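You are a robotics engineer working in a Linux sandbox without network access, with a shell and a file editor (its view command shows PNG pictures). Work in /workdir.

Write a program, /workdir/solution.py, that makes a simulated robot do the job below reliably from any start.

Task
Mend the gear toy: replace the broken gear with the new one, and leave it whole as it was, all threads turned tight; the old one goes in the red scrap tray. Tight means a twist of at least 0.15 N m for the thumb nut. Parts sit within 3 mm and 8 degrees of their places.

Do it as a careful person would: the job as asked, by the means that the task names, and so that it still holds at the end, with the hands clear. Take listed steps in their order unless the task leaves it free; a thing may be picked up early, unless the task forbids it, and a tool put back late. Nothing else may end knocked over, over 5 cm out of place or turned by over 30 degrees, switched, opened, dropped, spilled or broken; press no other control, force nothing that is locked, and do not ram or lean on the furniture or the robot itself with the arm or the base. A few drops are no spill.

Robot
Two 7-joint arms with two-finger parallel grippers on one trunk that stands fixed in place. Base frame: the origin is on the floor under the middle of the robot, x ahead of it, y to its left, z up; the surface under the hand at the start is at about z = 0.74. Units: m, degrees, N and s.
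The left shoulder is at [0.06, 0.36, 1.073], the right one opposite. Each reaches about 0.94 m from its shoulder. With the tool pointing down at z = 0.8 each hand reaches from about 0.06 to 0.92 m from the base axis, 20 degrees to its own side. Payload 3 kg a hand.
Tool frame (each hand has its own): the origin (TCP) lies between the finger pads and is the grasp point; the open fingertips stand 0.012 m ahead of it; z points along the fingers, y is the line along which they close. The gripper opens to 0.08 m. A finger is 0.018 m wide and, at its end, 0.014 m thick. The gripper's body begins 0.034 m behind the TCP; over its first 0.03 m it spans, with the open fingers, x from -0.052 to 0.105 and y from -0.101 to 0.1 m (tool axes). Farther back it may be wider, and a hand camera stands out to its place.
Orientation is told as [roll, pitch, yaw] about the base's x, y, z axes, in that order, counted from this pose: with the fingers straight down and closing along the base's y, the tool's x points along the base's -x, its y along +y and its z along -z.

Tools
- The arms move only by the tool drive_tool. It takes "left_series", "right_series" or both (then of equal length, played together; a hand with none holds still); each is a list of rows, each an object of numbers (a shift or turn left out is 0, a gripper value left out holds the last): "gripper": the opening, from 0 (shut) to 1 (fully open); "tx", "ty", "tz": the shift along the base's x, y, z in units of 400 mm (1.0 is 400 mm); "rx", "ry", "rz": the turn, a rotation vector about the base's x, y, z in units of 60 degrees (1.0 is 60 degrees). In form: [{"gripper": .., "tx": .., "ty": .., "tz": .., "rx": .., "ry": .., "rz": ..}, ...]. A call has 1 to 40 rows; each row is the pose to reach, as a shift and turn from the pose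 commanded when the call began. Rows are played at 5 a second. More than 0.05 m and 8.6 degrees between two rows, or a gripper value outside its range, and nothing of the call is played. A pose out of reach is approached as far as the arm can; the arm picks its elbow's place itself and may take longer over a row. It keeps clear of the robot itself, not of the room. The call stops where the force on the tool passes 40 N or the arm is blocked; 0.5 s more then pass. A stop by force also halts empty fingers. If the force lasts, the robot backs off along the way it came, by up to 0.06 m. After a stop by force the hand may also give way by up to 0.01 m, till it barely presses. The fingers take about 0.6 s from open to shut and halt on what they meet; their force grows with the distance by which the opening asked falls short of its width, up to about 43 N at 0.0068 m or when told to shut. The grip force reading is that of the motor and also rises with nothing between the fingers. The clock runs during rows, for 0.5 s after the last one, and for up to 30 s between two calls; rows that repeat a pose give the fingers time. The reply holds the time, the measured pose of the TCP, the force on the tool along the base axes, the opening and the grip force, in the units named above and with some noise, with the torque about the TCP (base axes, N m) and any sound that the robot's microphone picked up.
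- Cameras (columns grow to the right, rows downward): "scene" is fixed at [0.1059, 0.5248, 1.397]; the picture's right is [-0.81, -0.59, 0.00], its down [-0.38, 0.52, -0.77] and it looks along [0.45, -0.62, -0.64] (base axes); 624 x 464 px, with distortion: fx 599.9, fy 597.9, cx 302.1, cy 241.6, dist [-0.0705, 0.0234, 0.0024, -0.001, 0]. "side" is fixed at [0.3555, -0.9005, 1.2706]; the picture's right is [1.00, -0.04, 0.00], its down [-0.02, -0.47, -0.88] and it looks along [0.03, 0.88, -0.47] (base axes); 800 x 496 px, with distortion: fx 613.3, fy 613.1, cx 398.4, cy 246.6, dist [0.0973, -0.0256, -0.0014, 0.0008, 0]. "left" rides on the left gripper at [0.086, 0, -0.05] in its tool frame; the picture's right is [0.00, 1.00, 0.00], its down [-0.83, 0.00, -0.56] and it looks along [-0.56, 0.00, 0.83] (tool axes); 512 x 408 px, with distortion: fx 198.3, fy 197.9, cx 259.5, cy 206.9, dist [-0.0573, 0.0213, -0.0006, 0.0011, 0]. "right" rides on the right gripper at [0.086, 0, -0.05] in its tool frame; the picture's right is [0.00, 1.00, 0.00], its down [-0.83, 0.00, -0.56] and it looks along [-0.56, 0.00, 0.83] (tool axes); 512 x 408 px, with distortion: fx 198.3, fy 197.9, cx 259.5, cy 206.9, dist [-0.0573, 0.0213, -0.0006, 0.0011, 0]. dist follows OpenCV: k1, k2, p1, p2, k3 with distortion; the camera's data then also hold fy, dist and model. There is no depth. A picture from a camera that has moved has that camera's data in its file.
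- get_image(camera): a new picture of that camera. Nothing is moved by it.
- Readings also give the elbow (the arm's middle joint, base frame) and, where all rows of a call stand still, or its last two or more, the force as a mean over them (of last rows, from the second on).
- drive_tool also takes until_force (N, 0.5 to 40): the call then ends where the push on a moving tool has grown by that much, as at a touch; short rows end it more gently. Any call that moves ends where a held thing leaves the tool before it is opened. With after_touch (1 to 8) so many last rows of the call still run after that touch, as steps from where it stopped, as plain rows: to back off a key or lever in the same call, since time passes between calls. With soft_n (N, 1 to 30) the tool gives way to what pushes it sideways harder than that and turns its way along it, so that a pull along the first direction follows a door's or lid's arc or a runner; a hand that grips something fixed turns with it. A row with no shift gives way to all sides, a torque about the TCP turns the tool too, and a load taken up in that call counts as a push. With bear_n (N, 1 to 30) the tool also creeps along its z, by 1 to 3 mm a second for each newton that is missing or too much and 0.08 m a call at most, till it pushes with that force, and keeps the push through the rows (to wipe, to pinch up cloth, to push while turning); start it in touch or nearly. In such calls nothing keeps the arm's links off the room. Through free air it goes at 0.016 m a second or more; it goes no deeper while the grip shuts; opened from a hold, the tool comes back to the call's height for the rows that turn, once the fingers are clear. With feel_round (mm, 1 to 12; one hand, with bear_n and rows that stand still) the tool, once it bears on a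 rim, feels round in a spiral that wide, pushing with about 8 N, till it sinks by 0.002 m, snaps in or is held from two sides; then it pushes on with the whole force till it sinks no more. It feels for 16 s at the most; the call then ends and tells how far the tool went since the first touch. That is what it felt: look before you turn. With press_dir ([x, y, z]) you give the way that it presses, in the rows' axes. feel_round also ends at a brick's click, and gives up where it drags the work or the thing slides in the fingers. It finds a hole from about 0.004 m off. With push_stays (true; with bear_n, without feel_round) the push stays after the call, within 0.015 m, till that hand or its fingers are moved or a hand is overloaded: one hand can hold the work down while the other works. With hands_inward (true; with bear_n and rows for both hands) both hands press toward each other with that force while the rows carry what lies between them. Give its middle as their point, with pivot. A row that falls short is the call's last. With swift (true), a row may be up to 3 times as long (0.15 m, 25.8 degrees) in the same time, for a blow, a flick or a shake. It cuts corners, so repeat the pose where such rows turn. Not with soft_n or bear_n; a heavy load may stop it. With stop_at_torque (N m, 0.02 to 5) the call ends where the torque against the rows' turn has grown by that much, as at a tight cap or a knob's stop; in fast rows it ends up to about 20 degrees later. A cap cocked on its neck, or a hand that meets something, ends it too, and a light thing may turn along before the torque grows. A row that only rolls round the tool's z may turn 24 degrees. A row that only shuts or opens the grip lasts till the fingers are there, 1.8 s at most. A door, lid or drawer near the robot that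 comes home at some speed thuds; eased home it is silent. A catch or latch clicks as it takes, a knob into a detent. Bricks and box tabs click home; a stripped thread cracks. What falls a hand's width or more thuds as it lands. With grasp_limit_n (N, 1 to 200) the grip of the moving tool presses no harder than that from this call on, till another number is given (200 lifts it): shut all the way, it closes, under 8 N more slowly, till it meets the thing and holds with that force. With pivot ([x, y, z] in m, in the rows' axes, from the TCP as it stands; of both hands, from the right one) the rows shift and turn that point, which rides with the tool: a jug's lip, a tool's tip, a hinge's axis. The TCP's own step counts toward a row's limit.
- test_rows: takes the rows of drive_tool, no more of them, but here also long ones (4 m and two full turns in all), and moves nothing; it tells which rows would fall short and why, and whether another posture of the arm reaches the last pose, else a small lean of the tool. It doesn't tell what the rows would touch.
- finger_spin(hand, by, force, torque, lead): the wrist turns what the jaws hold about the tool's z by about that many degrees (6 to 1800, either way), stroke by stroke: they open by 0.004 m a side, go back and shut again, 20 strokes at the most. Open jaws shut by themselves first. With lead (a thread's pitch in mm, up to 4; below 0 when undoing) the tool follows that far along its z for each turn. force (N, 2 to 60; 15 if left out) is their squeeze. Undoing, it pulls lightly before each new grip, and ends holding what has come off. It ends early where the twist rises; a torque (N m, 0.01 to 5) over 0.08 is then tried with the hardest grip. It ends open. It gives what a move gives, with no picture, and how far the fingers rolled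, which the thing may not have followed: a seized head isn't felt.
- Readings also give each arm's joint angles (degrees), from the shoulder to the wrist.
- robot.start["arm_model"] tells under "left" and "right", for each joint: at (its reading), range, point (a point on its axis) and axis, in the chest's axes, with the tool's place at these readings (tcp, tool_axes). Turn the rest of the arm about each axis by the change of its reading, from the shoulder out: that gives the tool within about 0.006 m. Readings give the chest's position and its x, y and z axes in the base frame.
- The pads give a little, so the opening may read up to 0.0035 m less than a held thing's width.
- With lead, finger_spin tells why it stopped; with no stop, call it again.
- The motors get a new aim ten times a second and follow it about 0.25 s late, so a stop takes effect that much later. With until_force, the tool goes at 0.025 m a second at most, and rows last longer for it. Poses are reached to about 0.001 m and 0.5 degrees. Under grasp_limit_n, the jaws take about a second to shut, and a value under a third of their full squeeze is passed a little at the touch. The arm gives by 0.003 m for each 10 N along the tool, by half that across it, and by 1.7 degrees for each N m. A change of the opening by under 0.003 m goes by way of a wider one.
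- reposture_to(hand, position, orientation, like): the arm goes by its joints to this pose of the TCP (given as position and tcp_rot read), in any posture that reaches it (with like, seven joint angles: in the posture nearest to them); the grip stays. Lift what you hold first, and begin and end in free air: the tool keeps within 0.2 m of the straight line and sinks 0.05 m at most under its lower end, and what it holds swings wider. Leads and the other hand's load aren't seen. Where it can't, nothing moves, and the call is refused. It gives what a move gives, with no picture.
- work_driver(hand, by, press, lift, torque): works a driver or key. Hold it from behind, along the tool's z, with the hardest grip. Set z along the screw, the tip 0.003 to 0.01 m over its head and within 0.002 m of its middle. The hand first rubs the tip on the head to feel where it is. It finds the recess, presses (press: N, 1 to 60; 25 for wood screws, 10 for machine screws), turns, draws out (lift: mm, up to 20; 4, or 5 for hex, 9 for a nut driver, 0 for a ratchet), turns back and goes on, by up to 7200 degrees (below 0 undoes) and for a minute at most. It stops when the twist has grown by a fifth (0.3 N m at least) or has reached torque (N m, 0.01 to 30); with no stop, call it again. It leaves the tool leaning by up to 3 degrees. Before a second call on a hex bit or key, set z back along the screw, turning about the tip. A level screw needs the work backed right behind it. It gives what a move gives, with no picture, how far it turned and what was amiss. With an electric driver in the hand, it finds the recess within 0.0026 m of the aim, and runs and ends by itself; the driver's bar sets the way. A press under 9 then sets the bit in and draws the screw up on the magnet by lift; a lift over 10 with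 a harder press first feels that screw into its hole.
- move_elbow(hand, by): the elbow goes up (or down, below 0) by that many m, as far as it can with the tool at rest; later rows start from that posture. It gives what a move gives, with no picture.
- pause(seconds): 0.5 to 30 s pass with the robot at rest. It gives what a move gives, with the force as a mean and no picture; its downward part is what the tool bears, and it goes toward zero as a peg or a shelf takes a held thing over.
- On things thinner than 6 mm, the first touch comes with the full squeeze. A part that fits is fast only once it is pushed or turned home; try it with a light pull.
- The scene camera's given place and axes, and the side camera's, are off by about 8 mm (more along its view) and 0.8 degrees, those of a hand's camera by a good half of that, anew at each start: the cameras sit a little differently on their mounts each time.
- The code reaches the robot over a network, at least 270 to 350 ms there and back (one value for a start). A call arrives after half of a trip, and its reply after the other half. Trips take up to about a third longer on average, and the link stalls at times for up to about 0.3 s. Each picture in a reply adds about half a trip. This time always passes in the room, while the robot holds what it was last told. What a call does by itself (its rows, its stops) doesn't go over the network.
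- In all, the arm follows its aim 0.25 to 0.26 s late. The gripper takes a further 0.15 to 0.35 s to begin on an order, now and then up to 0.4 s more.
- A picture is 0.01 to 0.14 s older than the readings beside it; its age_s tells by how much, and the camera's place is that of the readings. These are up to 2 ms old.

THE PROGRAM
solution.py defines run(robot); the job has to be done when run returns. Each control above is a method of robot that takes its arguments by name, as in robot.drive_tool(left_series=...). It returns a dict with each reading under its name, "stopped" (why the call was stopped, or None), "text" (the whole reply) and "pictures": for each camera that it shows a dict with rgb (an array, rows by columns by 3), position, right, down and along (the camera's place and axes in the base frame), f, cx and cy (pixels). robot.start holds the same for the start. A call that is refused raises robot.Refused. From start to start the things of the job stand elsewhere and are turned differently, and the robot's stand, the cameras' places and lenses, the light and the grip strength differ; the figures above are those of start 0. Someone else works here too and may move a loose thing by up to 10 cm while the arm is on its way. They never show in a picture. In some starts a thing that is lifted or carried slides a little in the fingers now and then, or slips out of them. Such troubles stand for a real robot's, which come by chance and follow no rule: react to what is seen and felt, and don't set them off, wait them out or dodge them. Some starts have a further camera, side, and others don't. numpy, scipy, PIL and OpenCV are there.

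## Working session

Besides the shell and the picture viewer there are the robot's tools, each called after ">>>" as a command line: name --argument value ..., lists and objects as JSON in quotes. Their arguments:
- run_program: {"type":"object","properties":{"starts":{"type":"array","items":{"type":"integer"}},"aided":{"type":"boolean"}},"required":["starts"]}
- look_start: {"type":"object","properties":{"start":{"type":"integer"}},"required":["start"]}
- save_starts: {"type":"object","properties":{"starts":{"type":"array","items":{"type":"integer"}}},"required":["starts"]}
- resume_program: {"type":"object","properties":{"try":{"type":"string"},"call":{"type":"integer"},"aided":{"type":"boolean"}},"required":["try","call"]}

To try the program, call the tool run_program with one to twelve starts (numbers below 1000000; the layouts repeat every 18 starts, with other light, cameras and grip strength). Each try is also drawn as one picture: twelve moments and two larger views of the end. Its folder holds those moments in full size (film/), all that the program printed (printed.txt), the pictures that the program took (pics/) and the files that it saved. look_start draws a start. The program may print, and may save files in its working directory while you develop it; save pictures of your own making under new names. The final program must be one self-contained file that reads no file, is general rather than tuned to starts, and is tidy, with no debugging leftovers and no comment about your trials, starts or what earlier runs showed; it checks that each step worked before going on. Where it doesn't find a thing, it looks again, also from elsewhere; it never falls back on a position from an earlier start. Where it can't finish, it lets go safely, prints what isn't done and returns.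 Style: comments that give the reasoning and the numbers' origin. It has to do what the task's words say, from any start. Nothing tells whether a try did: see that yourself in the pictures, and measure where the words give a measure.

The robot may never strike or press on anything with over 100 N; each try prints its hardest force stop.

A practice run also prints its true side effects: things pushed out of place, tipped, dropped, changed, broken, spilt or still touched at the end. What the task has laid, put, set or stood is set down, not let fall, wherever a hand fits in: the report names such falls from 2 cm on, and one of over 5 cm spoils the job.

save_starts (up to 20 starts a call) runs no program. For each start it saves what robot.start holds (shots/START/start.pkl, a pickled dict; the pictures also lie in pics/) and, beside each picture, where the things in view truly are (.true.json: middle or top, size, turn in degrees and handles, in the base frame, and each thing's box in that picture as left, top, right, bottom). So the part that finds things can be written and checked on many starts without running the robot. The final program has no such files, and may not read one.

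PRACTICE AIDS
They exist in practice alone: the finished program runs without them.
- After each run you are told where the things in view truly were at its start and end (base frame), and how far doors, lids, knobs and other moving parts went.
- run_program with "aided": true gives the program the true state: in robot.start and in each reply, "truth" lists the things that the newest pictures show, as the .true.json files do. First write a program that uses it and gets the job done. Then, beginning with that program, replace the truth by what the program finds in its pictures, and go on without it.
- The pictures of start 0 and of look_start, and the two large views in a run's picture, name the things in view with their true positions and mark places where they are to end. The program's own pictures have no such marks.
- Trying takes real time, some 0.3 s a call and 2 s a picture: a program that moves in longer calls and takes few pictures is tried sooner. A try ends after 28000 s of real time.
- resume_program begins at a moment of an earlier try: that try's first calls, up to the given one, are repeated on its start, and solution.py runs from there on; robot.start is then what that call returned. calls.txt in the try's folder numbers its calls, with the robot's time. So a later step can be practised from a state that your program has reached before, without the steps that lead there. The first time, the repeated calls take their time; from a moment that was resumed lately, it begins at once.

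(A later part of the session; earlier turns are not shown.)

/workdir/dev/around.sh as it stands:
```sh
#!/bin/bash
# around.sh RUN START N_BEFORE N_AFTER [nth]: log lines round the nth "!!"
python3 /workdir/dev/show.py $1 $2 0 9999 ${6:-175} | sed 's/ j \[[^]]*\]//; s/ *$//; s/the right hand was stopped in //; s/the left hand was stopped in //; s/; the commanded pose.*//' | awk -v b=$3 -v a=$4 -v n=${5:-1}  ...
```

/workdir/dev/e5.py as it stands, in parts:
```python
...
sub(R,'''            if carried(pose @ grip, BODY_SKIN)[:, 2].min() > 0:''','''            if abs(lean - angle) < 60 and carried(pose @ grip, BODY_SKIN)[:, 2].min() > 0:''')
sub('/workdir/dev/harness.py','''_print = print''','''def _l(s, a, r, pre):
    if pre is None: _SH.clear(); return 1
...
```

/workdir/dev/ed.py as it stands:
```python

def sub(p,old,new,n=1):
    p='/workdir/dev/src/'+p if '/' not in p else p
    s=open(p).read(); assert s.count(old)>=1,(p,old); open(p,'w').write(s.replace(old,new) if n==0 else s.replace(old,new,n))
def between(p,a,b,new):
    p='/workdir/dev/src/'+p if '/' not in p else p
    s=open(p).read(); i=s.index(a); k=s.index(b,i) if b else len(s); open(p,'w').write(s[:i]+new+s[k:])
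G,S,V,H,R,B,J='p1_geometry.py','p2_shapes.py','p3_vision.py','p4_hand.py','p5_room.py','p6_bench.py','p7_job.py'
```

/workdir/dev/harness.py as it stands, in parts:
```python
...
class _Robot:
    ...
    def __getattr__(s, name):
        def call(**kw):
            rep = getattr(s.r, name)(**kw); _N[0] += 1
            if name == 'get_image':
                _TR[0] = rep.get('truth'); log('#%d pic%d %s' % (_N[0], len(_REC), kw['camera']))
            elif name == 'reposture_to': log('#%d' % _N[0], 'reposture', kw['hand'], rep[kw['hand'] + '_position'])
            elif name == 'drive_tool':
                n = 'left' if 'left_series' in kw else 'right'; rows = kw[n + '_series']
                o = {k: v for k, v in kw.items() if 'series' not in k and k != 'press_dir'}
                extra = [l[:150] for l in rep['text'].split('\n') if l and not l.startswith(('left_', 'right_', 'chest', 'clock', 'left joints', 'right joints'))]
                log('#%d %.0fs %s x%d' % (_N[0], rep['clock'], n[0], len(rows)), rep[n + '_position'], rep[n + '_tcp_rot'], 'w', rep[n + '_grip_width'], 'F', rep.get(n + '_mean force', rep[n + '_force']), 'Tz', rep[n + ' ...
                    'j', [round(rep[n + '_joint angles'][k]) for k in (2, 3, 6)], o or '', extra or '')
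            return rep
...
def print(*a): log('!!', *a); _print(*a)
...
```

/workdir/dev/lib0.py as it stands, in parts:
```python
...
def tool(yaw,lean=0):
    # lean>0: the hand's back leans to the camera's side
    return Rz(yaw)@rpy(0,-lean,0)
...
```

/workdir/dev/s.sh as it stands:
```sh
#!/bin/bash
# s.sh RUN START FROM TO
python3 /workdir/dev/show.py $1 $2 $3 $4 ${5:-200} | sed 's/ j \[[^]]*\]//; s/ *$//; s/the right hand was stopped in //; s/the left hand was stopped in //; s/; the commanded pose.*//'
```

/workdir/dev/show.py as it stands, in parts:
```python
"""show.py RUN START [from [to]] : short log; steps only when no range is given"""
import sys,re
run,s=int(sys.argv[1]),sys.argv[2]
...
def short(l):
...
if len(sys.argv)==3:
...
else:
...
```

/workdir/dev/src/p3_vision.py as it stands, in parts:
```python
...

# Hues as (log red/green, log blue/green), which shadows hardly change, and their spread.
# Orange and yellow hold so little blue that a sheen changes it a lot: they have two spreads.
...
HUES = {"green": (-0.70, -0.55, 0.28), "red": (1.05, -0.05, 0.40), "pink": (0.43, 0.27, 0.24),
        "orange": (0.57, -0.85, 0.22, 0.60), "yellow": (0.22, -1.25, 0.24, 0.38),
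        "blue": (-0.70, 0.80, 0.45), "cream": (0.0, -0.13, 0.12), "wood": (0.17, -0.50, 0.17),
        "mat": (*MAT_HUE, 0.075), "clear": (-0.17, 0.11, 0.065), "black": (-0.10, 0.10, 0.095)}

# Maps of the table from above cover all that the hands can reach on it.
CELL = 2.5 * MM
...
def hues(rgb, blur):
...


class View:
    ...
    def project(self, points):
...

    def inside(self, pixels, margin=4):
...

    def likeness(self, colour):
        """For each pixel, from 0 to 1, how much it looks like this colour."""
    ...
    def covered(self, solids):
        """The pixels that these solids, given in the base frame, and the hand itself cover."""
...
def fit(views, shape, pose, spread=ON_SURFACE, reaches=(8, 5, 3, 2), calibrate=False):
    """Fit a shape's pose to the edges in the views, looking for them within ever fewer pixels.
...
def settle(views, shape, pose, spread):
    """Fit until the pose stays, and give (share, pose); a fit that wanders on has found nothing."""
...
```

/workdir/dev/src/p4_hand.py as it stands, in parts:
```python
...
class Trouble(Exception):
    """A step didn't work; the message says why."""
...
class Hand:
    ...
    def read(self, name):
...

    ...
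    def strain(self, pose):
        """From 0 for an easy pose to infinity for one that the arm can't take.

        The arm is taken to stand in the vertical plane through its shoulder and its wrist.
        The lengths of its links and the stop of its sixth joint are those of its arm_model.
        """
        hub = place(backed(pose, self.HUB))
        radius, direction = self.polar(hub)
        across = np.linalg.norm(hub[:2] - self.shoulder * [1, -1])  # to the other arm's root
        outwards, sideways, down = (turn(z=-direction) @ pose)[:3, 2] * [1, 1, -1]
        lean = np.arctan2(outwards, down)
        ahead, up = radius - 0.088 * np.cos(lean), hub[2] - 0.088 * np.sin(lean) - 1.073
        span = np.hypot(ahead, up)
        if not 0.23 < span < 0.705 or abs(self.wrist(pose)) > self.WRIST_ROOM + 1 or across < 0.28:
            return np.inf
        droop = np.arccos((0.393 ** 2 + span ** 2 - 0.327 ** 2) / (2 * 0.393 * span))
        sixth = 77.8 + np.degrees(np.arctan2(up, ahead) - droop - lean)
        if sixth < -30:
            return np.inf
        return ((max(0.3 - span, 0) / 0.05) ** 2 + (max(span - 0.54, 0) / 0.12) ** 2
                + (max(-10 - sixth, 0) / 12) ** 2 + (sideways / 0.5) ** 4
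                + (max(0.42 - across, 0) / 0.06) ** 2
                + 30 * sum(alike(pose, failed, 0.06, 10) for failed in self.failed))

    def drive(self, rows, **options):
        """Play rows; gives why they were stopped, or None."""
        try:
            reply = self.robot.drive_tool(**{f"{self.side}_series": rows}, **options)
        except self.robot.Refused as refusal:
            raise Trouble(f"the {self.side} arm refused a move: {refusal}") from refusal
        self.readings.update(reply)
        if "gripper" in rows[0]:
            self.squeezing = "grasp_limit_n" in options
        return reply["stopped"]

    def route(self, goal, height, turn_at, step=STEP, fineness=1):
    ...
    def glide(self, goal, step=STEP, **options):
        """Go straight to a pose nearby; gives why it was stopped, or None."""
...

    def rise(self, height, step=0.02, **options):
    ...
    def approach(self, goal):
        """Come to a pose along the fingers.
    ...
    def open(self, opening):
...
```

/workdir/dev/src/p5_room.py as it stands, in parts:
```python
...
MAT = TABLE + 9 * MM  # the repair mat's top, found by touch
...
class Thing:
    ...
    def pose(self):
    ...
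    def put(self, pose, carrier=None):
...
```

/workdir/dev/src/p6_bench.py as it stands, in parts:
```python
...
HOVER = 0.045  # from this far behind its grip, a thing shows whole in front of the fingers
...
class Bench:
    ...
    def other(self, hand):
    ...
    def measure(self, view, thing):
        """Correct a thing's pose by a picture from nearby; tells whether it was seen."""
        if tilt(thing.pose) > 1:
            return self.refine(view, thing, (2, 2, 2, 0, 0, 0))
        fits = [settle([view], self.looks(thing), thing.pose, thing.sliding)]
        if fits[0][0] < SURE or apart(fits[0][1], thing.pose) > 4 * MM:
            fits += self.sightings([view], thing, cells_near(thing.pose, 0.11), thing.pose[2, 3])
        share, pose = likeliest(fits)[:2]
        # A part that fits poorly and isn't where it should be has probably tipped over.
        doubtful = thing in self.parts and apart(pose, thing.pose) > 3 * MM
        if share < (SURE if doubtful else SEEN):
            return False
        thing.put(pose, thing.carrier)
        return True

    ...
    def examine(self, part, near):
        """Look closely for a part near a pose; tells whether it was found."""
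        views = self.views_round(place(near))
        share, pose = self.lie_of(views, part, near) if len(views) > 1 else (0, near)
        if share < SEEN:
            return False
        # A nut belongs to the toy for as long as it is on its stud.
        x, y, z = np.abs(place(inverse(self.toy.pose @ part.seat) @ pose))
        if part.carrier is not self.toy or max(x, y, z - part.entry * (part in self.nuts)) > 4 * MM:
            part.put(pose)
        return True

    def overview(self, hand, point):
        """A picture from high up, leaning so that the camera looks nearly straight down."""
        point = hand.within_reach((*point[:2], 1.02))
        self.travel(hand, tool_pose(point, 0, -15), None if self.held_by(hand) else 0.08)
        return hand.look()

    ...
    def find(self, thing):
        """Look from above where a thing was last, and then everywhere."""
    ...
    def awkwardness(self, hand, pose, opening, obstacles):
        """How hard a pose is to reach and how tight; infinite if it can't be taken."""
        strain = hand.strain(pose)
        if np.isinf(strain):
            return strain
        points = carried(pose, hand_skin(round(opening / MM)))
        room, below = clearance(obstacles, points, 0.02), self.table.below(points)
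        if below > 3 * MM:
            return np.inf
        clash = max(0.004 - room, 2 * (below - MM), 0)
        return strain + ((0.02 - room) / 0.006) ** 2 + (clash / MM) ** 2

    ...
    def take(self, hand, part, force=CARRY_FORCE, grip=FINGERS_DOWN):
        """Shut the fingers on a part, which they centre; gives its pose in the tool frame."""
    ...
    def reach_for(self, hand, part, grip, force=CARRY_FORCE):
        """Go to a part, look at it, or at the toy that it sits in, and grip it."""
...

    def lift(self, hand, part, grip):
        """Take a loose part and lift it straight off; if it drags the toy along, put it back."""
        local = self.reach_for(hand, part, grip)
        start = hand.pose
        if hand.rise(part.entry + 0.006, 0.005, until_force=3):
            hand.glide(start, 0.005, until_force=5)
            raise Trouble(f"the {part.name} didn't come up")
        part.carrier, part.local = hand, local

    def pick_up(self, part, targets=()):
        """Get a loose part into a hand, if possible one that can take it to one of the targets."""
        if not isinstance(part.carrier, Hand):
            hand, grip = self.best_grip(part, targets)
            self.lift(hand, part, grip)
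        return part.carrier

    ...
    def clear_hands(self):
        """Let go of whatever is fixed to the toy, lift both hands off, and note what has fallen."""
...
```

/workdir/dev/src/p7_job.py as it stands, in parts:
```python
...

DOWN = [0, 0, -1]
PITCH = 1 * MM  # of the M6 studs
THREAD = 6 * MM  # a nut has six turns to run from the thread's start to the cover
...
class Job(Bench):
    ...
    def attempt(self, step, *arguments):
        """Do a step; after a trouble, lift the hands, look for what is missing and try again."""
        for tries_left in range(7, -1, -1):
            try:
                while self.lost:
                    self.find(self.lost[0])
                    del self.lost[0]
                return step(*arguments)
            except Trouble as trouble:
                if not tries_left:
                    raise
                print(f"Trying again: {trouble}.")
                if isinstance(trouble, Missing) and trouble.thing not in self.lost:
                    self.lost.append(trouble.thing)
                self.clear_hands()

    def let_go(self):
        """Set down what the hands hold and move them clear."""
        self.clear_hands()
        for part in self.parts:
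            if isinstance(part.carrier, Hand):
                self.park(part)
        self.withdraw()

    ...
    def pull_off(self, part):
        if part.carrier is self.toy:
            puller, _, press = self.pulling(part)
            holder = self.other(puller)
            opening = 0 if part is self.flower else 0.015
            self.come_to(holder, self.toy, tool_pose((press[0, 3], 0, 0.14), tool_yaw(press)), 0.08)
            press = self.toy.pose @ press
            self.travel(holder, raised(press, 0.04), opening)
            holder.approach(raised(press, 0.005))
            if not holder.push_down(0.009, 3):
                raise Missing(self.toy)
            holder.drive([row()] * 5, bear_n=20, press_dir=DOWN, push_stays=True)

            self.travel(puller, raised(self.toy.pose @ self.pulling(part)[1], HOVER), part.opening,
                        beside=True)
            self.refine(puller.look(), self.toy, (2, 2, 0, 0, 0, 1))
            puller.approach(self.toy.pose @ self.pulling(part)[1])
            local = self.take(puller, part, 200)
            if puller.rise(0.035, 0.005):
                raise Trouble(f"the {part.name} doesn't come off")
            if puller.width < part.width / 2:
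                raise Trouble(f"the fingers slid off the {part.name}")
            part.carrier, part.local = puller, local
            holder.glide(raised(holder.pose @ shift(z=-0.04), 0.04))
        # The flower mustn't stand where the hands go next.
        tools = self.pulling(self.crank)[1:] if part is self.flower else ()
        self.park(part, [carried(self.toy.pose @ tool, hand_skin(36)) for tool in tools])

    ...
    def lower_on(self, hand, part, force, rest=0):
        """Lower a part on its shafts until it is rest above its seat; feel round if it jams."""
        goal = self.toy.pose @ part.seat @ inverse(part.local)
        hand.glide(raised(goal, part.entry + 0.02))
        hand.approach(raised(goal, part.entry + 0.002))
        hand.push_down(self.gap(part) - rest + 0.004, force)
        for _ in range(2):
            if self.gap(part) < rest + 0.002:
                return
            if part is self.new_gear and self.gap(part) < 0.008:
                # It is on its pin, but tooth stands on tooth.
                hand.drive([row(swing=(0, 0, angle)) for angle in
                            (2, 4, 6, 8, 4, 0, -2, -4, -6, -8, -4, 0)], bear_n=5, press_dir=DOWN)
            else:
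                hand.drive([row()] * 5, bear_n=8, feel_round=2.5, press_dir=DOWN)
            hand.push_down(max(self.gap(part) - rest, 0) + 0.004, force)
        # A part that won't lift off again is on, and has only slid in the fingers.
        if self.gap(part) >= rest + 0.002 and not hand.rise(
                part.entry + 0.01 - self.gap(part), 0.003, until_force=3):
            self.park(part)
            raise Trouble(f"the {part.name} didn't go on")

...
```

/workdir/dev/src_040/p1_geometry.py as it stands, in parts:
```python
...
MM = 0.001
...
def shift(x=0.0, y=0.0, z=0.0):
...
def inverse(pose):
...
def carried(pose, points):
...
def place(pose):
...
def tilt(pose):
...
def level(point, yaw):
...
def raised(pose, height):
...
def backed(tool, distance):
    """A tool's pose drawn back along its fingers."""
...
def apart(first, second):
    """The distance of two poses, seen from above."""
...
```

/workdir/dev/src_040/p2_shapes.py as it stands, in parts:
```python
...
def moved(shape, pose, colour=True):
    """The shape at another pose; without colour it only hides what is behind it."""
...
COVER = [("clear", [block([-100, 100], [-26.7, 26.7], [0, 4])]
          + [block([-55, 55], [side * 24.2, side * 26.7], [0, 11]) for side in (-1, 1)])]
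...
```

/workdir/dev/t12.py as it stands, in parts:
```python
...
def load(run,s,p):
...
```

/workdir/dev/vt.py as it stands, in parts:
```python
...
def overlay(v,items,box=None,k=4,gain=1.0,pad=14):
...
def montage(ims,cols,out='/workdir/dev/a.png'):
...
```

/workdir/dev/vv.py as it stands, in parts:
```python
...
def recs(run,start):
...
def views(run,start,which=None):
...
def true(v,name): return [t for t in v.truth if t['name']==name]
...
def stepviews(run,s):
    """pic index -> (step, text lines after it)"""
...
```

```bash
cd /workdir; python3 - <<'EOF'
import pickle
s=pickle.load(open('runs/041_start29/start.pkl','rb'))
m=s['arm_model']['right']; 
print([j['range'] for j in (m['joints'] if isinstance(m,dict) and 'joints' in m else m)])
EOF
grep -h " r x" runs/041_start29/log.txt | awk 'NR%14==0' | sed 's/ w .* j / j /; s/ {.*//' | cut -c1-110; echo; echo 34;  dev/around.sh 41 34 3 3 1 260; dev/around.sh 41 34 1 5 2 260; echo 28; dev/around.sh 41 28 8 6 1
```

```text
#41 111s r x2 [0.3749, -0.3018, 0.8393] [-0.1, -18.1, 96.9] j [86, 168, -73]
#60 150s r x6 [0.3745, -0.3028, 0.809] [0.1, -32.0, 96.8] j [67, 164, -83]
#91 208s r x2 [0.3797, -0.3437, 0.808] [0.2, -0.5, 72.2] j [127, 167, -94]  
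#105 258s r x14 [0.3804, -0.3437, 0.8163] [-0.1, 0.3, -171.0] j [113, 169, -197]
#120 300s r x4 [0.4873, -0.3359, 0.8095] [0.0, 0.3, -171.0] j [45, 148, -156]  
#137 334s r x11 [0.3597, -0.1774, 0.815] [0.2, -0.1, -65.6] j [108, 159, 52]  
#151 381s r x14 [0.3596, -0.1774, 0.8159] [-0.3, -0.3, -64.8] j [106, 158, 49]  
#168 427s r x3 [0.3697, -0.2597, 0.8064] [0.0, 0.0, 98.1] j [131, 167, -104]
#183 450s r x6 [0.3721, -0.2604, 0.817] [0.3, 0.0, 97.8] j [68, 168, -66]
#200 485s r x1 [0.3744, 0.0647, 0.7617] [0.4, -0.6, 52.9] j [138, 125, -38]  
#218 524s r x13 [0.4097, -0.0624, 0.8164] [0.1, -0.1, -162.4] j [61, 140, -116]  
#234 552s r x1 [0.3699, -0.2587, 0.7884] [0.6, 0.1, 113.9] j [40, 163, -57]  
#251 584s r x2 [0.3701, -0.2609, 0.8232] [0.4, 0.2, 98.4] j [79, 169, -87]
#268 623s r x2 [0.3549, -0.1791, 0.8403] [-0.5, -0.5, 128.6] j [72, 165, -112]  
#282 667s r x14 [0.3556, -0.1786, 0.8164] [-0.1, 0.1, -141.6] j [64, 163, -158]  
#296 707s r x2 [0.3551, -0.1794, 0.8105] [-0.4, -0.2, 123.2] j [39, 164, -76]
#311 739s r x17 [0.379, -0.3449, 0.8456] [0.0, 0.1, 98.4] j [26, 170, -103]  
#326 780s r x14 [0.3767, -0.3448, 0.8143] [-0.1, -0.3, -93.0] j [5, 170, 97]
#340 831s r x2 [0.3773, -0.3449, 0.8104] [0.1, 0.2, 122.6] j [3, 170, -118]
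#379 902s r x2 [0.4887, -0.4879, 0.7884] [-0.1, 0.0, 81.4] j [-6, 146, -104]

34
#45 109s r x9 [487.3 -19.0 873.8] [0.0 -17.9 102.6] w 0.0195 F [0.1 -0.2 0.2] Tz 0.02  ['heard: pop']
#46 110s l x3 [467.5 67.3 845.3] [0.4 -31.7 -77.1] w 0.0 F [-0.3 0.3 -0.7] Tz 0.03  ['left hand out of reach approached as far as the arm can: row 1 (row 1: the arm would meet the other arm; short by 0.023 m and 0.0 degrees)']
#47 114s l x15 [467.5 67.3 845.3] [0.3 -31.7 -77.1] w 0.0 F [-0.2 0.5 -0.3] Tz 0.0  ['left hand out of reach approached as far as the arm can: row 1 (row 1: the arm would meet the other arm; short by 0.029 m and 0.0 degrees)']
!! Trying again: the left hand didn't get where it was sent.
#48 115s l x3 [467.5 67.3 845.3] [0.3 -31.7 -77.1] w 0.0 F [0.7 -0.7 -0.4] Tz 0.02  ['left hand out of reach approached as far as the arm can: row 1 (row 1: the arm would meet the other arm; short by 0.016 m and 0.0 degrees)']
#49 117s r x4 [487.5 -19.0 873.6] [0.0 -17.9 102.6] w 0.0195 F [0.25 -0.05 -0.26] Tz 0.01
#50 reposture right [0.5835 -0.1526 1.0719]
#199 508s l x17 [522.3 -92.9 830.6] [-0.2 -0.8 -74.7] w 0.0333 F [-0.5 -0.2 0.3] Tz 0.01  ['left hand out of reach approached as far as the arm can: row 12 (row 12: joint 1 at its end (1 is at the shoulder); short by 0.025 m and 2.0 degrees)']
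!! Trying again: the left hand didn't get where it was sent.
#200 509s l x4 [522.3 -92.6 879.1] [-0.1 -0.8 -74.7] w 0.0333 F [-0.5 -1.2 0.1] Tz 0.05
!! The right arm stays as it is: it found no way there; nothing moved
#201 reposture left [0.487 0.1961 0.9996]
   grip new gear right lean part -0 world -0 h 14 w 17 resid 0 awk 1.0
#202 522s r x21 [486.8 -190.5 813.8] [-0.1 0.0 89.5] w 0.0324 F [0.2 0.2 1.2] Tz -0.01
28
   measure toy True 0.81 (427.4 -66.8 749.0 y-141.6) change (-0.0 -0.6 0.0 y0.2) TRUE [0.427 -0.067] y-142.0 t0 z[0.749 0.805]
   measure crank gear False 0.00 (460.3 -40.7 768.0 y-126.6) change (0.0 0.0 0.0 y0.0) TRUE [0.46 -0.041] y-128.0 t0 z[0.768 0.808]
   measure flower gear True 0.60 (394.4 -93.3 768.0 y-127.1) change (0.4 0.2 0.0 y-0.5) TRUE [0.394 -0.093] y-127.0 t0 z[0.768 0.808]
#245 601s r x2 [427.4 -66.7 827.9] [0.4 -1.3 61.1] w 0.0161 F [0.0 -0.4 0.1] Tz -0.01
#246 602s r x3 [427.8 -66.9 818.8] [-0.1 -1.2 61.1] w 0.0161 F [-0.5 0.2 -0.8] Tz 0.0 {uf: 6}
#247 604s r x3 [427.0 -66.4 813.7] [-0.1 -1.2 61.1] w 0.0161 F [-1.1 0.1 0.0] Tz -0.03 {uf: 6}
#248 605s r x2 [427.6 -66.5 810.5] [0.3 -1.8 61.1] w 0.0161 F [-0.4 -0.5 -0.3] Tz -0.03 {uf: 6} STOP2:F
#249 607s r x3 [428.4 -68.1 840.2] [0.3 -1.8 61.1] w 0.0161 F [0.9 0.8 -0.8] Tz 0.0
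!! Trying again: the right hand met something on its way down.
#250 608s r x4 [428.3 -68.0 840.1] [0.3 -1.8 61.1] w 0.0161 F [0.04 -0.28 -0.25] Tz 0.02
#251 610s r x3 [428.4 -66.4 879.6] [0.3 -1.8 61.1] w 0.0161 F [0.5 0.6 -0.3] Tz 0.0
#252 612s r x9 [426.2 -65.0 832.1] [0.0 -1.4 38.9] w 0.016 F [0.8 0.9 -0.2] Tz 0.0
#253 pic33 right
   hold new gear 0.75 in tool [ 1.3 -0.  25.9] was [ 1.3 -0.  26. ] turned [-0.   0.1  0.1] (425.7 -65.4 806.2 y-6.2 t0.1) TRUE [0.426 -0.065] y-29.0 t1 z[0.805 0.826]
   measure toy True 0.81 (427.4 -66.9 749.0 y-141.8) change (0.0 0.1 0.0 y-0.2) TRUE [0.427 -0.067] y-142.0 t0 z[0.749 0.805]Traceback (most recent call last):
  File "<stdin>", line 4, in <module>
TypeError: string indices must be integers, not 'str'
```

```bash
cd /workdir; for s in 22 24 30 35; do echo $s; python3 dev/show.py 41 $s | grep -A4 -B2 '^!! T' | grep -v "^==\|grip\|^--" | cut -c1-200; done; grep -h "pic\|^!!" runs/041_start22/log.txt | grep -B1 '^!!' | head -4; grep -h "pic\|^!!" runs/041_start24/log.txt | grep -B1 '^!!' | head -2;  grep -h "pic\|^!!" runs/041_start30/log.txt | grep -B1 '^!!' | head -2; dev/around.sh 41 34 4 0 2 120 | head -4; grep "^#19[89] " runs/041_start34/log.txt | grep -o "j \[[^]]*\]"
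```

```text
22
   hold cover 0.35 in tool [ 0.4 -0.1 18.3] was [ 0.3 -0.1 12.9] turned [ 0.   0.2 -0.1] (413.1 -425.1 763.6 y-34.6 t0.4) TRUE [0.413 -0.425] y-35.0 t0 z[0.763 0.775]
   measure cover False 0.11 (412.1 -424.4 749.0 y-34.5) change (-0.0 0.0 0.0 y-0.0) TRUE [0.412 -0.425] y-35.0 t0 z[0.749 0.76]
!! Trying again: the cover isn't where it was.
   lie cover 0.39 0.39 0.60 0.39 0.39 0.60 0.60 -> 0.67 (412.6 -424.6 749.0 y-34.5) near (411.9 -425.0 749.0 y-34.8) TRUE [0.412 -0.425] y-35.0 t0 z[0.749 0.76]
   recognise cover True (412.6 -424.6 749.0 y-34.5)TRUE [0.412 -0.425] y-35.0 t0 z[0.749 0.76]
   measure cover False 0.18 (412.6 -424.6 749.0 y-34.5) change (0.0 0.0 0.0 y-0.0) TRUE [0.412 -0.425] y-35.0 t0 z[0.749 0.76]
!! Trying again: the cover isn't where it was.
   lie cover 0.58 0.38 0.58 0.14 0.57 0.24 0.58 -> 0.67 (412.5 -424.4 749.0 y-34.4) near (411.7 -425.2 749.0 y-34.9) TRUE [0.412 -0.425] y-35.0 t0 z[0.749 0.76]
   recognise cover True (412.5 -424.4 749.0 y-34.4)TRUE [0.412 -0.425] y-35.0 t0 z[0.749 0.76]
   measure cover True 0.77 (412.2 -424.5 749.0 y-34.5) change (-0.3 -0.2 0.0 y-0.1) TRUE [0.412 -0.425] y-35.0 t0 z[0.749 0.76]
24
   measure scrap tray True 0.70 0.44 0.70 0.01 (533.0 123.1 749.0 y90.0) change (-4.7 1.6 0.0 y0.4) TRUE [0.533 0.124] y90.0 t0 z[0.749 0.773]
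   measure broken gear False 0.43 0.43 0.09 0.03 (533.2 124.0 753.0 y-60.0) change (0.0 0.0 0.0 y-0.0) TRUE [0.536 0.126] y-60.0 t0 z[0.753 0.773]
!! Trying again: the broken gear isn't where it was.
   lie broken gear 0.63 0.62 0.65 0.64 0.61 0.64 0.63 -> 0.65 (533.7 124.0 761.3 y52.3 t174.7) near (534.5 123.9 749.0 y-60.3) TRUE [0.536 0.126] y-60.0 t0 z[0.753 0.773]
   recognise broken gear True (533.7 124.0 761.3 y52.3 t174.7)TRUE [0.536 0.126] y-60.0 t0 z[0.753 0.773]
30
   measure scrap tray True 0.70 (470.0 127.7 749.0 y-1.2) change (-0.5 -2.9 0.0 y0.5) TRUE [0.47 0.127] y178.0 t0 z[0.749 0.773]
   measure broken gear False 0.39 0.36 0.05 0.03 (470.4 128.1 753.0 y-91.2) change (0.0 -0.0 0.0 y0.0) TRUE [0.473 0.128] y-92.0 t0 z[0.753 0.773]
!! Trying again: the broken gear isn't where it was.
   lie broken gear 0.66 0.66 0.65 0.67 0.66 0.66 0.66 -> 0.67 (470.9 128.3 754.7 y178.3 t1.2) near (472.2 128.2 749.0 y-93.1) TRUE [0.473 0.128] y-92.0 t0 z[0.753 0.773]
   recognise broken gear True (470.9 128.3 754.7 y178.3 t1.2)TRUE [0.473 0.128] y-92.0 t0 z[0.753 0.773]
35
   measure toy True 0.87 (435.3 -110.0 749.0 y-47.2) change (0.1 -0.4 0.0 y0.1) TRUE [0.435 -0.11] y-47.0 t0 z[0.749 0.805]
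!! Trying again: the right hand was stopped in row 12 (right hand): the held thing left the tool; the commanded pose is now the measured one.
   lie thumb nut 0.74 0.76 0.70 0.68 0.00 0.75 0.76 -> 0.87 (392.9 30.4 749.0 y58.0) near (396.2 35.6 749.0 y58.0) TRUE [0.393 0.031] y103.0 t0 z[0.749 0.763]
   recognise thumb nut True (392.9 30.4 749.0 y58.0)TRUE [0.393 0.031] y103.0 t0 z[0.749 0.763]
   measure toy True 0.90 (436.0 -109.5 749.0 y-47.0) change (0.1 0.9 0.0 y0.2) TRUE [0.436 -0.109] y-47.0 t0 z[0.749 0.805]
#173 pic27 right
!! Trying again: the cover isn't where it was.
--
#221 pic38 right
#194 pic30 left
!! Trying again: the broken gear isn't where it was.
#190 pic30 right
!! Trying again: the broken gear isn't where it was.
== 7 fit the new gear call 197 real 794 cpu 30
   grip new gear left lean part -0 world -0 h 14 w 17 resid 0 awk 0.5
#198 501s r x7 [381.6 -630.3 931.3] [0.0 0.2 4.1] w 0.0697 F [0.4 0.5 -0.9] Tz 0.01
#199 508s l x17 [522.3 -92.9 830.6] [-0.2 -0.8 -74.7] w 0.0333 F [-0.5 -0.2 0.3] Tz 0.01  ['left hand out
j [4, 151, -45]
j [-90, 100, 8]
```

```bash
cd /workdir; cat > /tmp/a.py <<'EOF'
exec(open('/workdir/dev/vv.py').read())
vs=[v for v in views(41,22,[27,38]) if v]
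ims=[]
for v in vs:
    t=true(v,'gear cover')[0]; T=level((*t['centre'][:2],MAT),t['yaw'])
    ims.append(overlay(v,[(COVER,T)],box=np.array([0,0,512,360]),k=1.0,gain=1.3))
    ims.append(cv2.cvtColor(np.uint8(v.likeness('clear')[:360]*255),cv2.COLOR_GRAY2BGR)); print(v.cast)
montage(ims,2)
EOF
python3 /tmp/a.py
```

```text
[-0.02775  0.00675]
[-0.02175  0.00675]
```

View /workdir/dev/a.png

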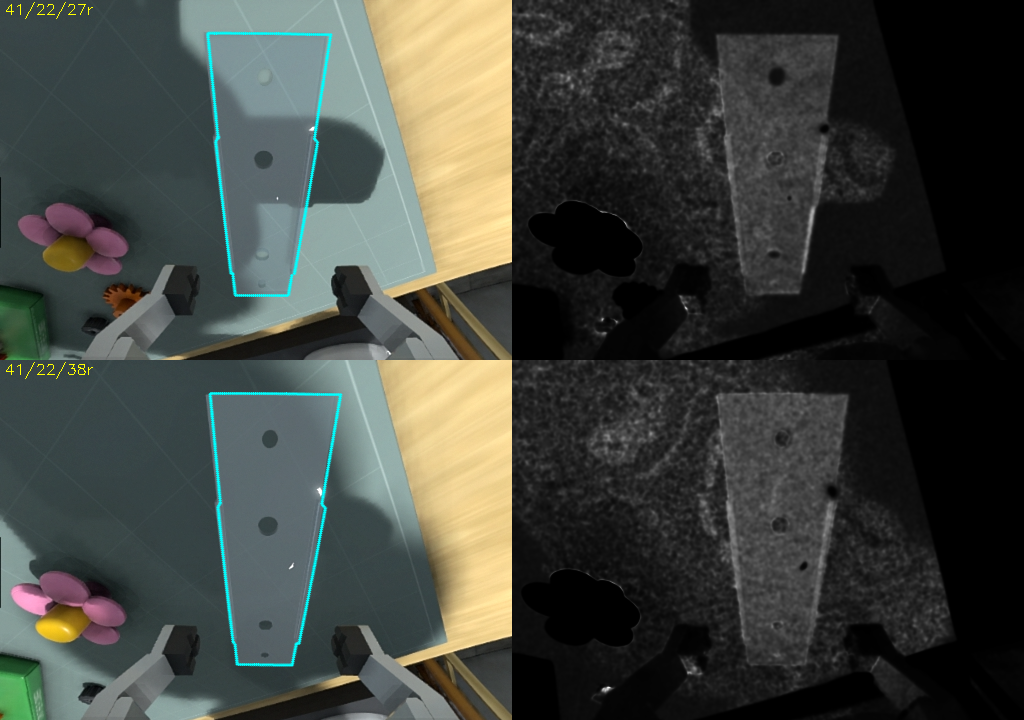

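```bash
cd /workdir; cat > /tmp/a.py <<'EOF'
exec(open('/workdir/dev/vv.py').read())
runs=[(41,s) for s in (18,21,22,24,25,26,28,29,30,31,34,35)]+[(39,s) for s in (1,2,5,9)]+[(38,15)]
for run,s in runs:
    R_=recs(run,s); sv=stepviews(run,s); which=[i for i in sv if 'measure cover' in sv[i][1]]
    out=[]
    for v in views(run,s,which):
        if not v or not true(v,'gear cover'): continue
        t=true(v,'gear cover')[0]; T=level((*t['centre'][:2],MAT),t['yaw'])
        g=np.mgrid[-95:96:4,-20:21:4,4:5].reshape(3,-1).T*MM; o=np.mgrid[-95:96:4,-34:35:68,0:1].reshape(3,-1).T*MM
        hh=hues(v.rgb,1.2); cov=v.covered([]); r=[]
        for pts in (g,o):
            px=v.project(carried(T,pts)); px=np.round(px[v.inside(px)]).astype(int); px=px[~cov[px[:,1],px[:,0]]]
            r+=list(np.median(hh[px[:,1],px[:,0]],axis=0))
        out.append('[%.2f %.2f | %.2f %.2f] %s'%(*r,fit([v],COVER,T)[1].__round__(2)))
    print(run,s,'  '.join(out[:3]))
EOF
python3 /tmp/a.py
```

```text
41 18 [-0.14 0.06 | -0.21 0.02] 0.77  [-0.15 0.06 | -0.22 0.02] 0.9  [-0.15 0.06 | -0.22 0.02] 0.93
41 21 [-0.14 0.05 | -0.19 0.01] 0.51  [-0.14 0.05 | -0.19 0.01] 0.45
41 22 [-0.14 0.03 | -0.17 -0.00] 0.12  [-0.12 0.04 | -0.18 0.01] 0.18  [-0.19 0.05 | -0.19 0.01] 0.77
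41 24 [-0.19 0.06 | -0.19 0.02] 0.85  [-0.19 0.06 | -0.20 0.01] 0.79
41 25 [-0.19 0.06 | -0.19 0.01] 0.75
41 26 [-0.19 0.06 | -0.19 0.01] 0.52  [-0.18 0.06 | -0.19 0.01] 0.5
41 28 [-0.15 0.06 | -0.20 0.02] 0.88  [-0.15 0.06 | -0.20 0.02] 0.79
41 29 [-0.18 0.06 | -0.20 0.02] 0.63  [-0.18 0.07 | -0.24 0.04] 0.67
41 30 [-0.12 0.05 | -0.19 0.01] 0.33  [-0.17 0.07 | -0.24 0.02] 0.82
41 31 [-0.16 0.07 | -0.23 0.03] 0.69  [-0.16 0.07 | -0.23 0.03] 0.72
41 34 [-0.12 0.05 | -0.20 0.02] 0.43  [-0.13 0.06 | -0.20 0.02] 0.61
41 35 [-0.14 0.06 | -0.19 0.01] 0.68  [-0.14 0.05 | -0.19 0.02] 0.68
39 1 [-0.17 0.06 | -0.21 0.01] 0.66  [-0.17 0.06 | -0.21 0.01] 0.58
39 2 [-0.15 0.03 | -0.15 -0.01] 0.44  [-0.14 0.04 | -0.16 -0.01] 0.48  [-0.13 0.05 | -0.20 0.01] 0.41
39 5 [-0.19 0.06 | -0.19 0.01] 0.79  [-0.19 0.06 | -0.19 0.01] 0.79
39 9 [-0.18 0.06 | -0.19 0.01] 0.66  [-0.18 0.06 | -0.20 0.01] 0.6
38 15 [-0.14 0.05 | -0.19 0.01] 0.43
```

```bash
cd /workdir; cat > /tmp/a.py <<'EOF'
exec(open('/workdir/dev/vv.py').read())
runs=[(41,s) for s in (18,21,22,24,25,26,28,29,30,31,34,35)]+[(39,s) for s in (1,2,5,9)]+[(38,15)]
A=[];Bv=[]
for run,s in runs:
    sv=stepviews(run,s); which=[i for i in sv if 'measure cover' in sv[i][1] or 'hold cover' in sv[i][1]]
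    for i,v in enumerate(views(run,s,which)):
        if not v or not true(v,'gear cover'): continue
        t=true(v,'gear cover')[0]
        if 'hold cover' in sv[i][1]:
            T=[b[0] for k,b in v.belief.items() if k[0]=='cover'][0]; Bv.append((v,T,t))
        else: A.append((v,level((*t['centre'][:2],MAT),t['yaw'])))
for h in [(-0.17,0.11,0.065),(-0.135,0.09,0.09,0.06),(-0.14,0.085,0.08,0.055),(-0.13,0.08,0.09,0.05),(-0.14,0.10,0.09,0.065),(-0.145,0.075,0.08,0.05)]:
    HUES['clear']=h; sh=[];er=[];s2=[];e2=[]
    for v,T in A:
        v.maps={}; share,P=settle([v],COVER,T@shift(.002,.002),(30,30,0,0,0,30)); sh.append(share); er.append(apart(P,T)*1000)
    for v,T,t in Bv:
        v.maps={}; loc=inverse(v.tool)@T; share,tool=settle([v],moved(COVER,loc),v.tool,(0,0.3,1,0.3,2,2)); s2.append(share); e2.append(abs((tool@loc)[2,3]-t['foot_top_z'][0])*1000)
    print(h,'mat',np.round(np.percentile(sh,[0,10,50]),2),np.round(np.percentile(er,[50,100]),1),'held',np.round(np.percentile(s2,[0,10,50]),2),np.round(np.percentile(e2,[50,90,100]),1))
EOF
python3 /tmp/a.py
```

```text
(-0.17, 0.11, 0.065) mat [0.12 0.42 0.66] [0.4 2. ] held [0.   0.24 0.45] [0.4 1.1 4.2]
(-0.135, 0.09, 0.09, 0.06) mat [0.48 0.59 0.79] [0.4 2. ] held [0.01 0.32 0.53] [0.3 1.  3.1]
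(-0.14, 0.085, 0.08, 0.055) mat [0.5  0.61 0.79] [0.4 2. ] held [0.01 0.32 0.53] [0.3 1.  3.1]
(-0.13, 0.08, 0.09, 0.05) mat [0.51 0.65 0.81] [0.4 2. ] held [0.01 0.32 0.52] [0.3 1.  3.2]
(-0.14, 0.1, 0.09, 0.065) mat [0.36 0.55 0.77] [0.4 2. ] held [0.01 0.31 0.52] [0.4 1.  3.3]
(-0.145, 0.075, 0.08, 0.05) mat [0.65 0.74 0.83] [0.4 2.1] held [0.03 0.3  0.54] [0.4 1.  3.1]
```

```bash
cd /workdir; python3 - <<'EOF'
import pickle
s=pickle.load(open('runs/041_start29/start.pkl','rb'))
m=s['arm_model']['right']; print(list(m))
print([v['range'] for v in m.values() if isinstance(v,dict) and 'range' in v])
EOF
grep -h " [lr] x" runs/041_start29/log.txt runs/041_start25/log.txt | grep -E "j \[-?[0-9]+, 17[0-9]" | sed 's/ w .* j / j /' | cut -c1-150 | sort -t, -k6 | tail -3; grep -h "out of reach" runs/041_*/log.txt | grep -o "(row [0-9]*: [^;]*" | sed 's/row [0-9]*: //' | sort | uniq -c
```

```text
['at', 'range', 'point', 'axis', 'slides', 'tcp', 'tool_axes']
[]
#322 762s r x14 [0.3775, -0.3446, 0.8144] [-0.2, -0.1, -93.4] j [16, 170, 98] {'grasp_limit_n': 12, 'stop_at_torque': 0.07} 
#332 806s r x14 [0.3766, -0.3459, 0.8153] [-0.1, -0.4, -93.5] j [-2, 170, 98] {'grasp_limit_n': 12, 'stop_at_torque': 0.07} 
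#346 842s r x4 [0.3778, -0.3461, 0.8595] [0.2, -0.1, 99.3] j [0, 171, -97]  
      1 (joint 1 at its end (1 is at the shoulder)
      3 (the arm would meet the other arm
```

```bash
cd /workdir; python3 - <<'EOF'
import pickle
s=pickle.load(open('runs/041_start29/start.pkl','rb'))
print(s['arm_model']['right']['range'], s['arm_model']['left']['range'])
s=pickle.load(open('runs/041_start34/start.pkl','rb')); print(s['left_joint angles'],s['right_joint angles'])
EOF
grep -h " l x\|reposture" runs/041_start34/log.txt | awk 'NR%9==0' | sed 's/ w .* j / j /; s/ {.*//' | cut -c1-100 | head -16; grep -h "joint angles" -r runs/041_start34/calls.txt | head -1 | cut -c1-200; ls runs/041_start34
```

```text
[[-164.0, 164.0], [-99.0, 99.0], [-164.0, 164.0], [6.0, 174.0], [-164.0, 164.0], [-33.0, 179.0], [-209.0, 119.0]] [[-164.0, 164.0], [-99.0, 99.0], [-164.0, 164.0], [6.0, 174.0], [-164.0, 164.0], [-33.0, 179.0], [-209.0, 119.0]]
[14.4, -10.0, 6.6, 141.4, 1.6, 48.6, 19.8] [17.1, 2.6, 4.5, 115.1, -0.2, 62.2, 21.8]
#32 83s l x10 [0.469, 0.0638, 0.8789] [0.0, -32.1, -77.4] j [5, 141, -115]  
#50 reposture right [0.5835, -0.1526, 1.0719]
#76 177s l x9 [0.4703, 0.0629, 0.8511] [-0.2, -18.1, -61.6] j [7, 143, -63]  ['heard: pop']
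#91 209s l x2 [0.497, -0.0602, 0.8152] [0.0, 0.0, -102.3] j [-14, 114, -67]
#100 227s l x10 [0.4968, -0.0601, 0.8152] [0.0, 0.2, 129.8] j [11, 115, -179]  
#109 261s l x14 [0.4966, -0.0595, 0.8162] [0.2, 0.3, 52.3] j [-40, 112, 70]
#118 294s l x15 [0.4967, -0.0606, 0.8153] [-0.5, 0.1, 129.2] j [11, 114, -179]  
#130 321s l x9 [0.4616, 0.1013, 0.8246] [0.0, -0.2, -102.1] j [-23, 141, -82]
#139 334s l x2 [0.4588, 0.1036, 0.811] [-0.5, -0.2, -102.3] j [-20, 141, -83]  
#148 366s l x14 [0.4589, 0.103, 0.8163] [-0.1, -0.1, 63.2] j [-50, 139, 64]
#157 405s l x15 [0.4591, 0.1035, 0.8161] [-0.2, 0.2, 140.4] j [0, 142, -186]  
#183 471s l x24 [0.4779, 0.0239, 0.8329] [-0.2, -0.1, -61.6] j [-117, 125, 16]  
#194 494s l x12 [0.5026, 0.2397, 0.7739] [-0.2, -2.6, -45.2] j [-121, 138, 20]
#243 600s l x3 [0.3996, 0.2391, 0.7678] [0.0, 0.0, 12.0] j [2, 160, 38]
#254 620s l x2 [0.4586, 0.1035, 0.8225] [0.3, 0.5, -16.1] j [14, 142, 24]
#263 645s l x2 [0.4592, 0.1044, 0.815] [-0.1, 0.1, 63.0] j [-2, 142, 94]
calls.txt
film
film.png
log.txt
pics
printed.txt
solution.py
start.pkl
state00.pkl
state01.pkl
state02.pkl
state03.pkl
state04.pkl
state05.pkl
state06.pkl
state07.pkl
state08.pkl
state09.pkl
state10.pkl
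state11.pkl
state12.pkl
state13.pkl
views.pkl
```

```bash
cd /workdir; cat > /tmp/e1.py <<'EOF'
exec(open('/workdir/dev/ed.py').read())
between(V,'# Hues as','# Maps of the table','''# Hues as (log red/green, log blue/green), which shadows hardly change, and their spread:
# one for both, or one for each. A picture's colour cast is first taken out by the mat's hue.
MAT_HUE = np.array([-0.19, 0.01])
HUES = {"green": (-0.70, -0.55, 0.28), "red": (1.05, -0.05, 0.40), "pink": (0.43, 0.27, 0.24),
        "orange": (0.57, -0.85, 0.22, 0.60), "yellow": (0.22, -1.25, 0.24, 0.38),
        "blue": (-0.70, 0.80, 0.45), "cream": (0.0, -0.13, 0.12), "wood": (0.17, -0.50, 0.17),
        "mat": (*MAT_HUE, 0.075), "clear": (-0.14, 0.078, 0.08, 0.05),
        "black": (-0.10, 0.10, 0.095)}

''')
sub(H,'0.23 < span','0.218 < span')
sub(H,'''        return reply["stopped"]
''','''        if "left the tool" in (reply["stopped"] or ""):
            raise Trouble(f"something slipped out of the {self.side} hand")
        return reply["stopped"]
''')
sub(B,'''        doubtful = thing in self.parts and apart(pose, thing.pose) > 3 * MM
''','''        doubtful = thing in self.parts and apart(pose, thing.pose) > 5 * MM
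''')
between(B,"        # A nut belongs to the toy","    def overview(",'''        # A part belongs to the toy if it is in its seat, and a nut as long as it is on its stud.
        x, y, z = np.abs(place(inverse(self.toy.pose @ part.seat) @ pose))
        if max(x, y, z - part.entry * (part in self.nuts)) < 3 * MM and tilt(pose) < 10:
            part.carrier, part.local = self.toy, part.seat
        else:
            part.put(pose)
        return True

''')
sub(B,'''        """How hard a pose is to reach and how tight; infinite if it can't be taken."""
        strain = hand.strain(pose)
''','''        """How hard a pose is to come to and how tight; infinite if it can't be taken."""
        strain = max(hand.strain(pose), hand.strain(backed(pose, HOVER)))
''')
between(B,"    def lift(self","    def pick_up(",'''    def lift(self, hand, part, grip):
        """Take a loose part and lift it straight off; if it drags the toy along, put it back."""
        local = self.reach_for(hand, part, grip)
        start, before = hand.pose, (part.carrier, part.local)
        part.carrier, part.local = hand, local
        # A part that only rubs on its shafts comes on, as the hand gives way at each stop.
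        for _ in range(4):
            if not hand.glide(raised(start, part.entry + 0.006), 0.005, until_force=3):
                return
        hand.glide(start, 0.005, until_force=8)
        part.carrier, part.local = before
        raise Trouble(f"the {part.name} didn't come up")

''')
between(J,"        for tries_left in range(7","    def let_go(",'''        for tries in range(1, TRIES + 1):
            try:
                if tries > 1:
                    self.clear_hands()
                while self.lost:
                    self.find(self.lost[0])
                    del self.lost[0]
                return step(*arguments)
            except Trouble as trouble:
                if tries == TRIES:
                    raise
                print(f"Trying again: {trouble}.")
                if isinstance(trouble, Missing) and trouble.thing not in self.lost:
                    self.lost.append(trouble.thing)

''')
sub(J,"DOWN = [0, 0, -1]\n","TRIES = 8\nDOWN = [0, 0, -1]\n")
between(J,"            local = self.take(puller, part, 200)","        # The flower mustn't",'''            part.carrier, part.local = puller, self.take(puller, part, 200)
            if puller.rise(0.035, 0.005):
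                part.carrier, part.local = self.toy, part.seat
                raise Trouble(f"the {part.name} doesn't come off")
            # The hands part before the holder rises, or they would come too near each other.
            puller.glide(shift(*self.toy.pose[:3, 0] * np.sign(part.seat[0, 3]) * 0.03) @ puller.pose)
            holder.glide(raised(backed(holder.pose, 0.04), 0.03))
''')
sub(J,"hand.approach(raised(goal, part.entry + 0.002))","hand.approach(raised(goal, part.entry + 0.004))")
sub('/workdir/dev/harness.py',"for k in (2, 3, 6)], o or ''","for k in (0, 1, 2, 3, 6)] + [round(rep[n + '_elbow'][2] * 100)], o or ''")
EOF
python3 /tmp/e1.py; grep -h "^#" runs/041_start21/log.txt | grep -n "heard\|feel_round\|bear_n" | cut -c1-60 | head -0; python3 dev/show.py 41 21 | grep "^==" | awk '{print $2,$(NF-4)}' | tr '\n' ' '; dev/s.sh 41 21 268 296 150
```

```text
0 0 1 27 2 54 3 80 4 122 5 164 6 179 7 194 8 215 9 233 10 278 11 323 12 348 13 371 #268 671s r x1 [454.9 -92.6 814.5] [0.4 0.5 22.3] w 0.0328 F [0.24 -0.21 -0.05] Tz 0.02
#269 674s r x8 [453.2 -93.6 815.7] [-0.1 0.2 105.4] w 0.0328 F [-0.3 -0.1 0.1] Tz 0.01
#270 675s r x2 [454.5 -92.3 813.0] [0.2 -0.2 105.3] w 0.0328 F [0.5 -0.4 -0.8] Tz -0.06 {uf: 6}
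#271 676s r x2 [453.6 -91.6 810.6] [-0.1 0.2 105.9] w 0.0328 F [-0.6 -0.8 -0.3] Tz 0.0 {uf: 6}
#272 678s r x2 [454.6 -92.3 810.5] [0.2 -0.2 105.3] w 0.0328 F [-0.4 0.6 -0.4] Tz 0.0 {uf: 6}
#273 679s r x2 [454.4 -92.3 810.0] [0.1 -0.2 105.4] w 0.0248 F [-0.66 0.2 0.25] Tz -0.03 {gl: 200}
#274 681s r x2 [454.5 -92.3 810.0] [0.1 -0.2 105.4] w 0.0248 F [-3.4 2.1 8.2] Tz -0.01
#275 685s r x24 [455.0 -92.4 810.0] [-0.1 -0.3 75.9] w 0.0248 F [-1.7 -1.2 1.5] Tz -0.07 {tq: 0.25} STOP11:T
#276 686s r x1 [454.9 -92.4 810.0] [-0.2 -0.3 76.0] w 0.0328 F [-0.21 0.06 0.27] Tz 0.0
#277 688s r x2 [453.8 -92.0 815.8] [0.0 0.1 76.0] w 0.0328 F [0.5 0.4 -0.2] Tz -0.01
#278 690s r x4 [454.0 -92.4 860.5] [0.0 0.1 75.9] w 0.0328 F [0.3 0.7 -0.1] Tz 0.01
== 10 screw a thumb nut tight call 278 real 1063 cpu 32
   grip thumb nut right lean part -0 world -0 h 10 w 25 resid 0 awk 0.1
#279 695s r x18 [523.6 -274.3 806.9] [0.0 -0.2 169.6] w 0.0405 F [0.5 0.6 -0.5] Tz 0.0
#280 pic39 right
   measure thumb nut True 0.79 (525.7 -273.8 749.0 y-130.6) change (-0.7 0.2 0.0 y0.0) TRUE [0.525 -0.274] y13.0 t0 z[0.749 0.763]
#281 698s r x8 [526.6 -274.1 774.6] [0.2 0.2 169.2] w 0.0405 F [-0.5 -0.9 0.3] Tz 0.04 {uf: 6}
#282 700s r x3 [526.7 -274.4 768.3] [0.0 -0.3 169.7] w 0.0405 F [-0.1 -0.6 0.1] Tz 0.0 {uf: 6}
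#283 701s r x2 [524.8 -273.0 763.1] [-0.2 0.2 169.4] w 0.0405 F [-0.4 0.9 -0.2] Tz -0.03 {uf: 6}
#284 702s r x2 [526.0 -273.9 764.5] [-0.2 0.2 169.4] w 0.0405 F [-0.5 0.3 -0.7] Tz 0.02 {uf: 6}
#285 704s r x2 [525.9 -274.1 764.3] [0.1 0.0 169.4] w 0.0252 F [0.01 0.03 0.02] Tz 0.0 {gl: 25}
#286 706s r x5 [526.3 -273.1 782.1] [0.2 0.0 169.4] w 0.0252 F [-0.6 0.2 -0.9] Tz 0.0 {uf: 3}
#287 710s r x18 [427.6 -258.5 845.6] [-0.1 -0.1 80.5] w 0.0252 F [-0.7 0.7 -0.7] Tz -0.02
#288 pic40 right
   hold thumb nut 0.81 in tool [-0.9 -0.1 14.5] was [-0.3 -0.  15.3] turned [ 0.  -0.8 -0. ] (427.8 -257.6 831.1 y140.5 t0.9) TRUE [0.428 -0.258] y-76
   measure toy True 0.93 (440.8 -174.9 749.0 y-99.7) change (-0.6 0.4 0.0 y-0.2) TRUE [0.44 -0.176] y-100.0 t0 z[0.749 0.805]
#289 712s r x2 [425.6 -258.6 838.8] [0.3 0.8 80.1] w 0.0252 F [0.3 -0.1 -0.9] Tz -0.01
#290 714s r x3 [426.6 -258.6 830.1] [-0.1 1.0 80.1] w 0.0252 F [-0.7 0.4 0.3] Tz 0.0 {uf: 6}
#291 715s r x3 [426.7 -258.5 824.3] [0.3 0.8 80.5] w 0.0252 F [0.2 0.2 -0.6] Tz 0.01 {uf: 6}
#292 717s r x2 [425.7 -257.7 821.2] [-0.1 1.0 80.0] w 0.0252 F [0.5 0.2 0.3] Tz -0.01 {uf: 6}
#293 718s r x2 [426.7 -258.4 822.5] [0.1 0.4 80.0] w 0.0252 F [-0.2 0.4 0.4] Tz -0.02 {uf: 6}
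#294 720s r x7 [426.4 -258.8 814.9] [0.2 0.4 80.5] w 0.025 F [-0.2 -0.7 -0.5] Tz 0.02 {uf: 3} STOP5:F
#295 723s r x8 [426.1 -258.7 815.6] [0.4 0.6 -158.1] w 0.033 F [-0.3 -1.0 -0.7] Tz 0.01
#296 727s r x14 [425.6 -259.1 814.9] [0.2 0.4 -81.0] w 0.0253 F [-1.9 -3.0 0.0] Tz 0.03 {gl: 12 tq: 0.07}
```

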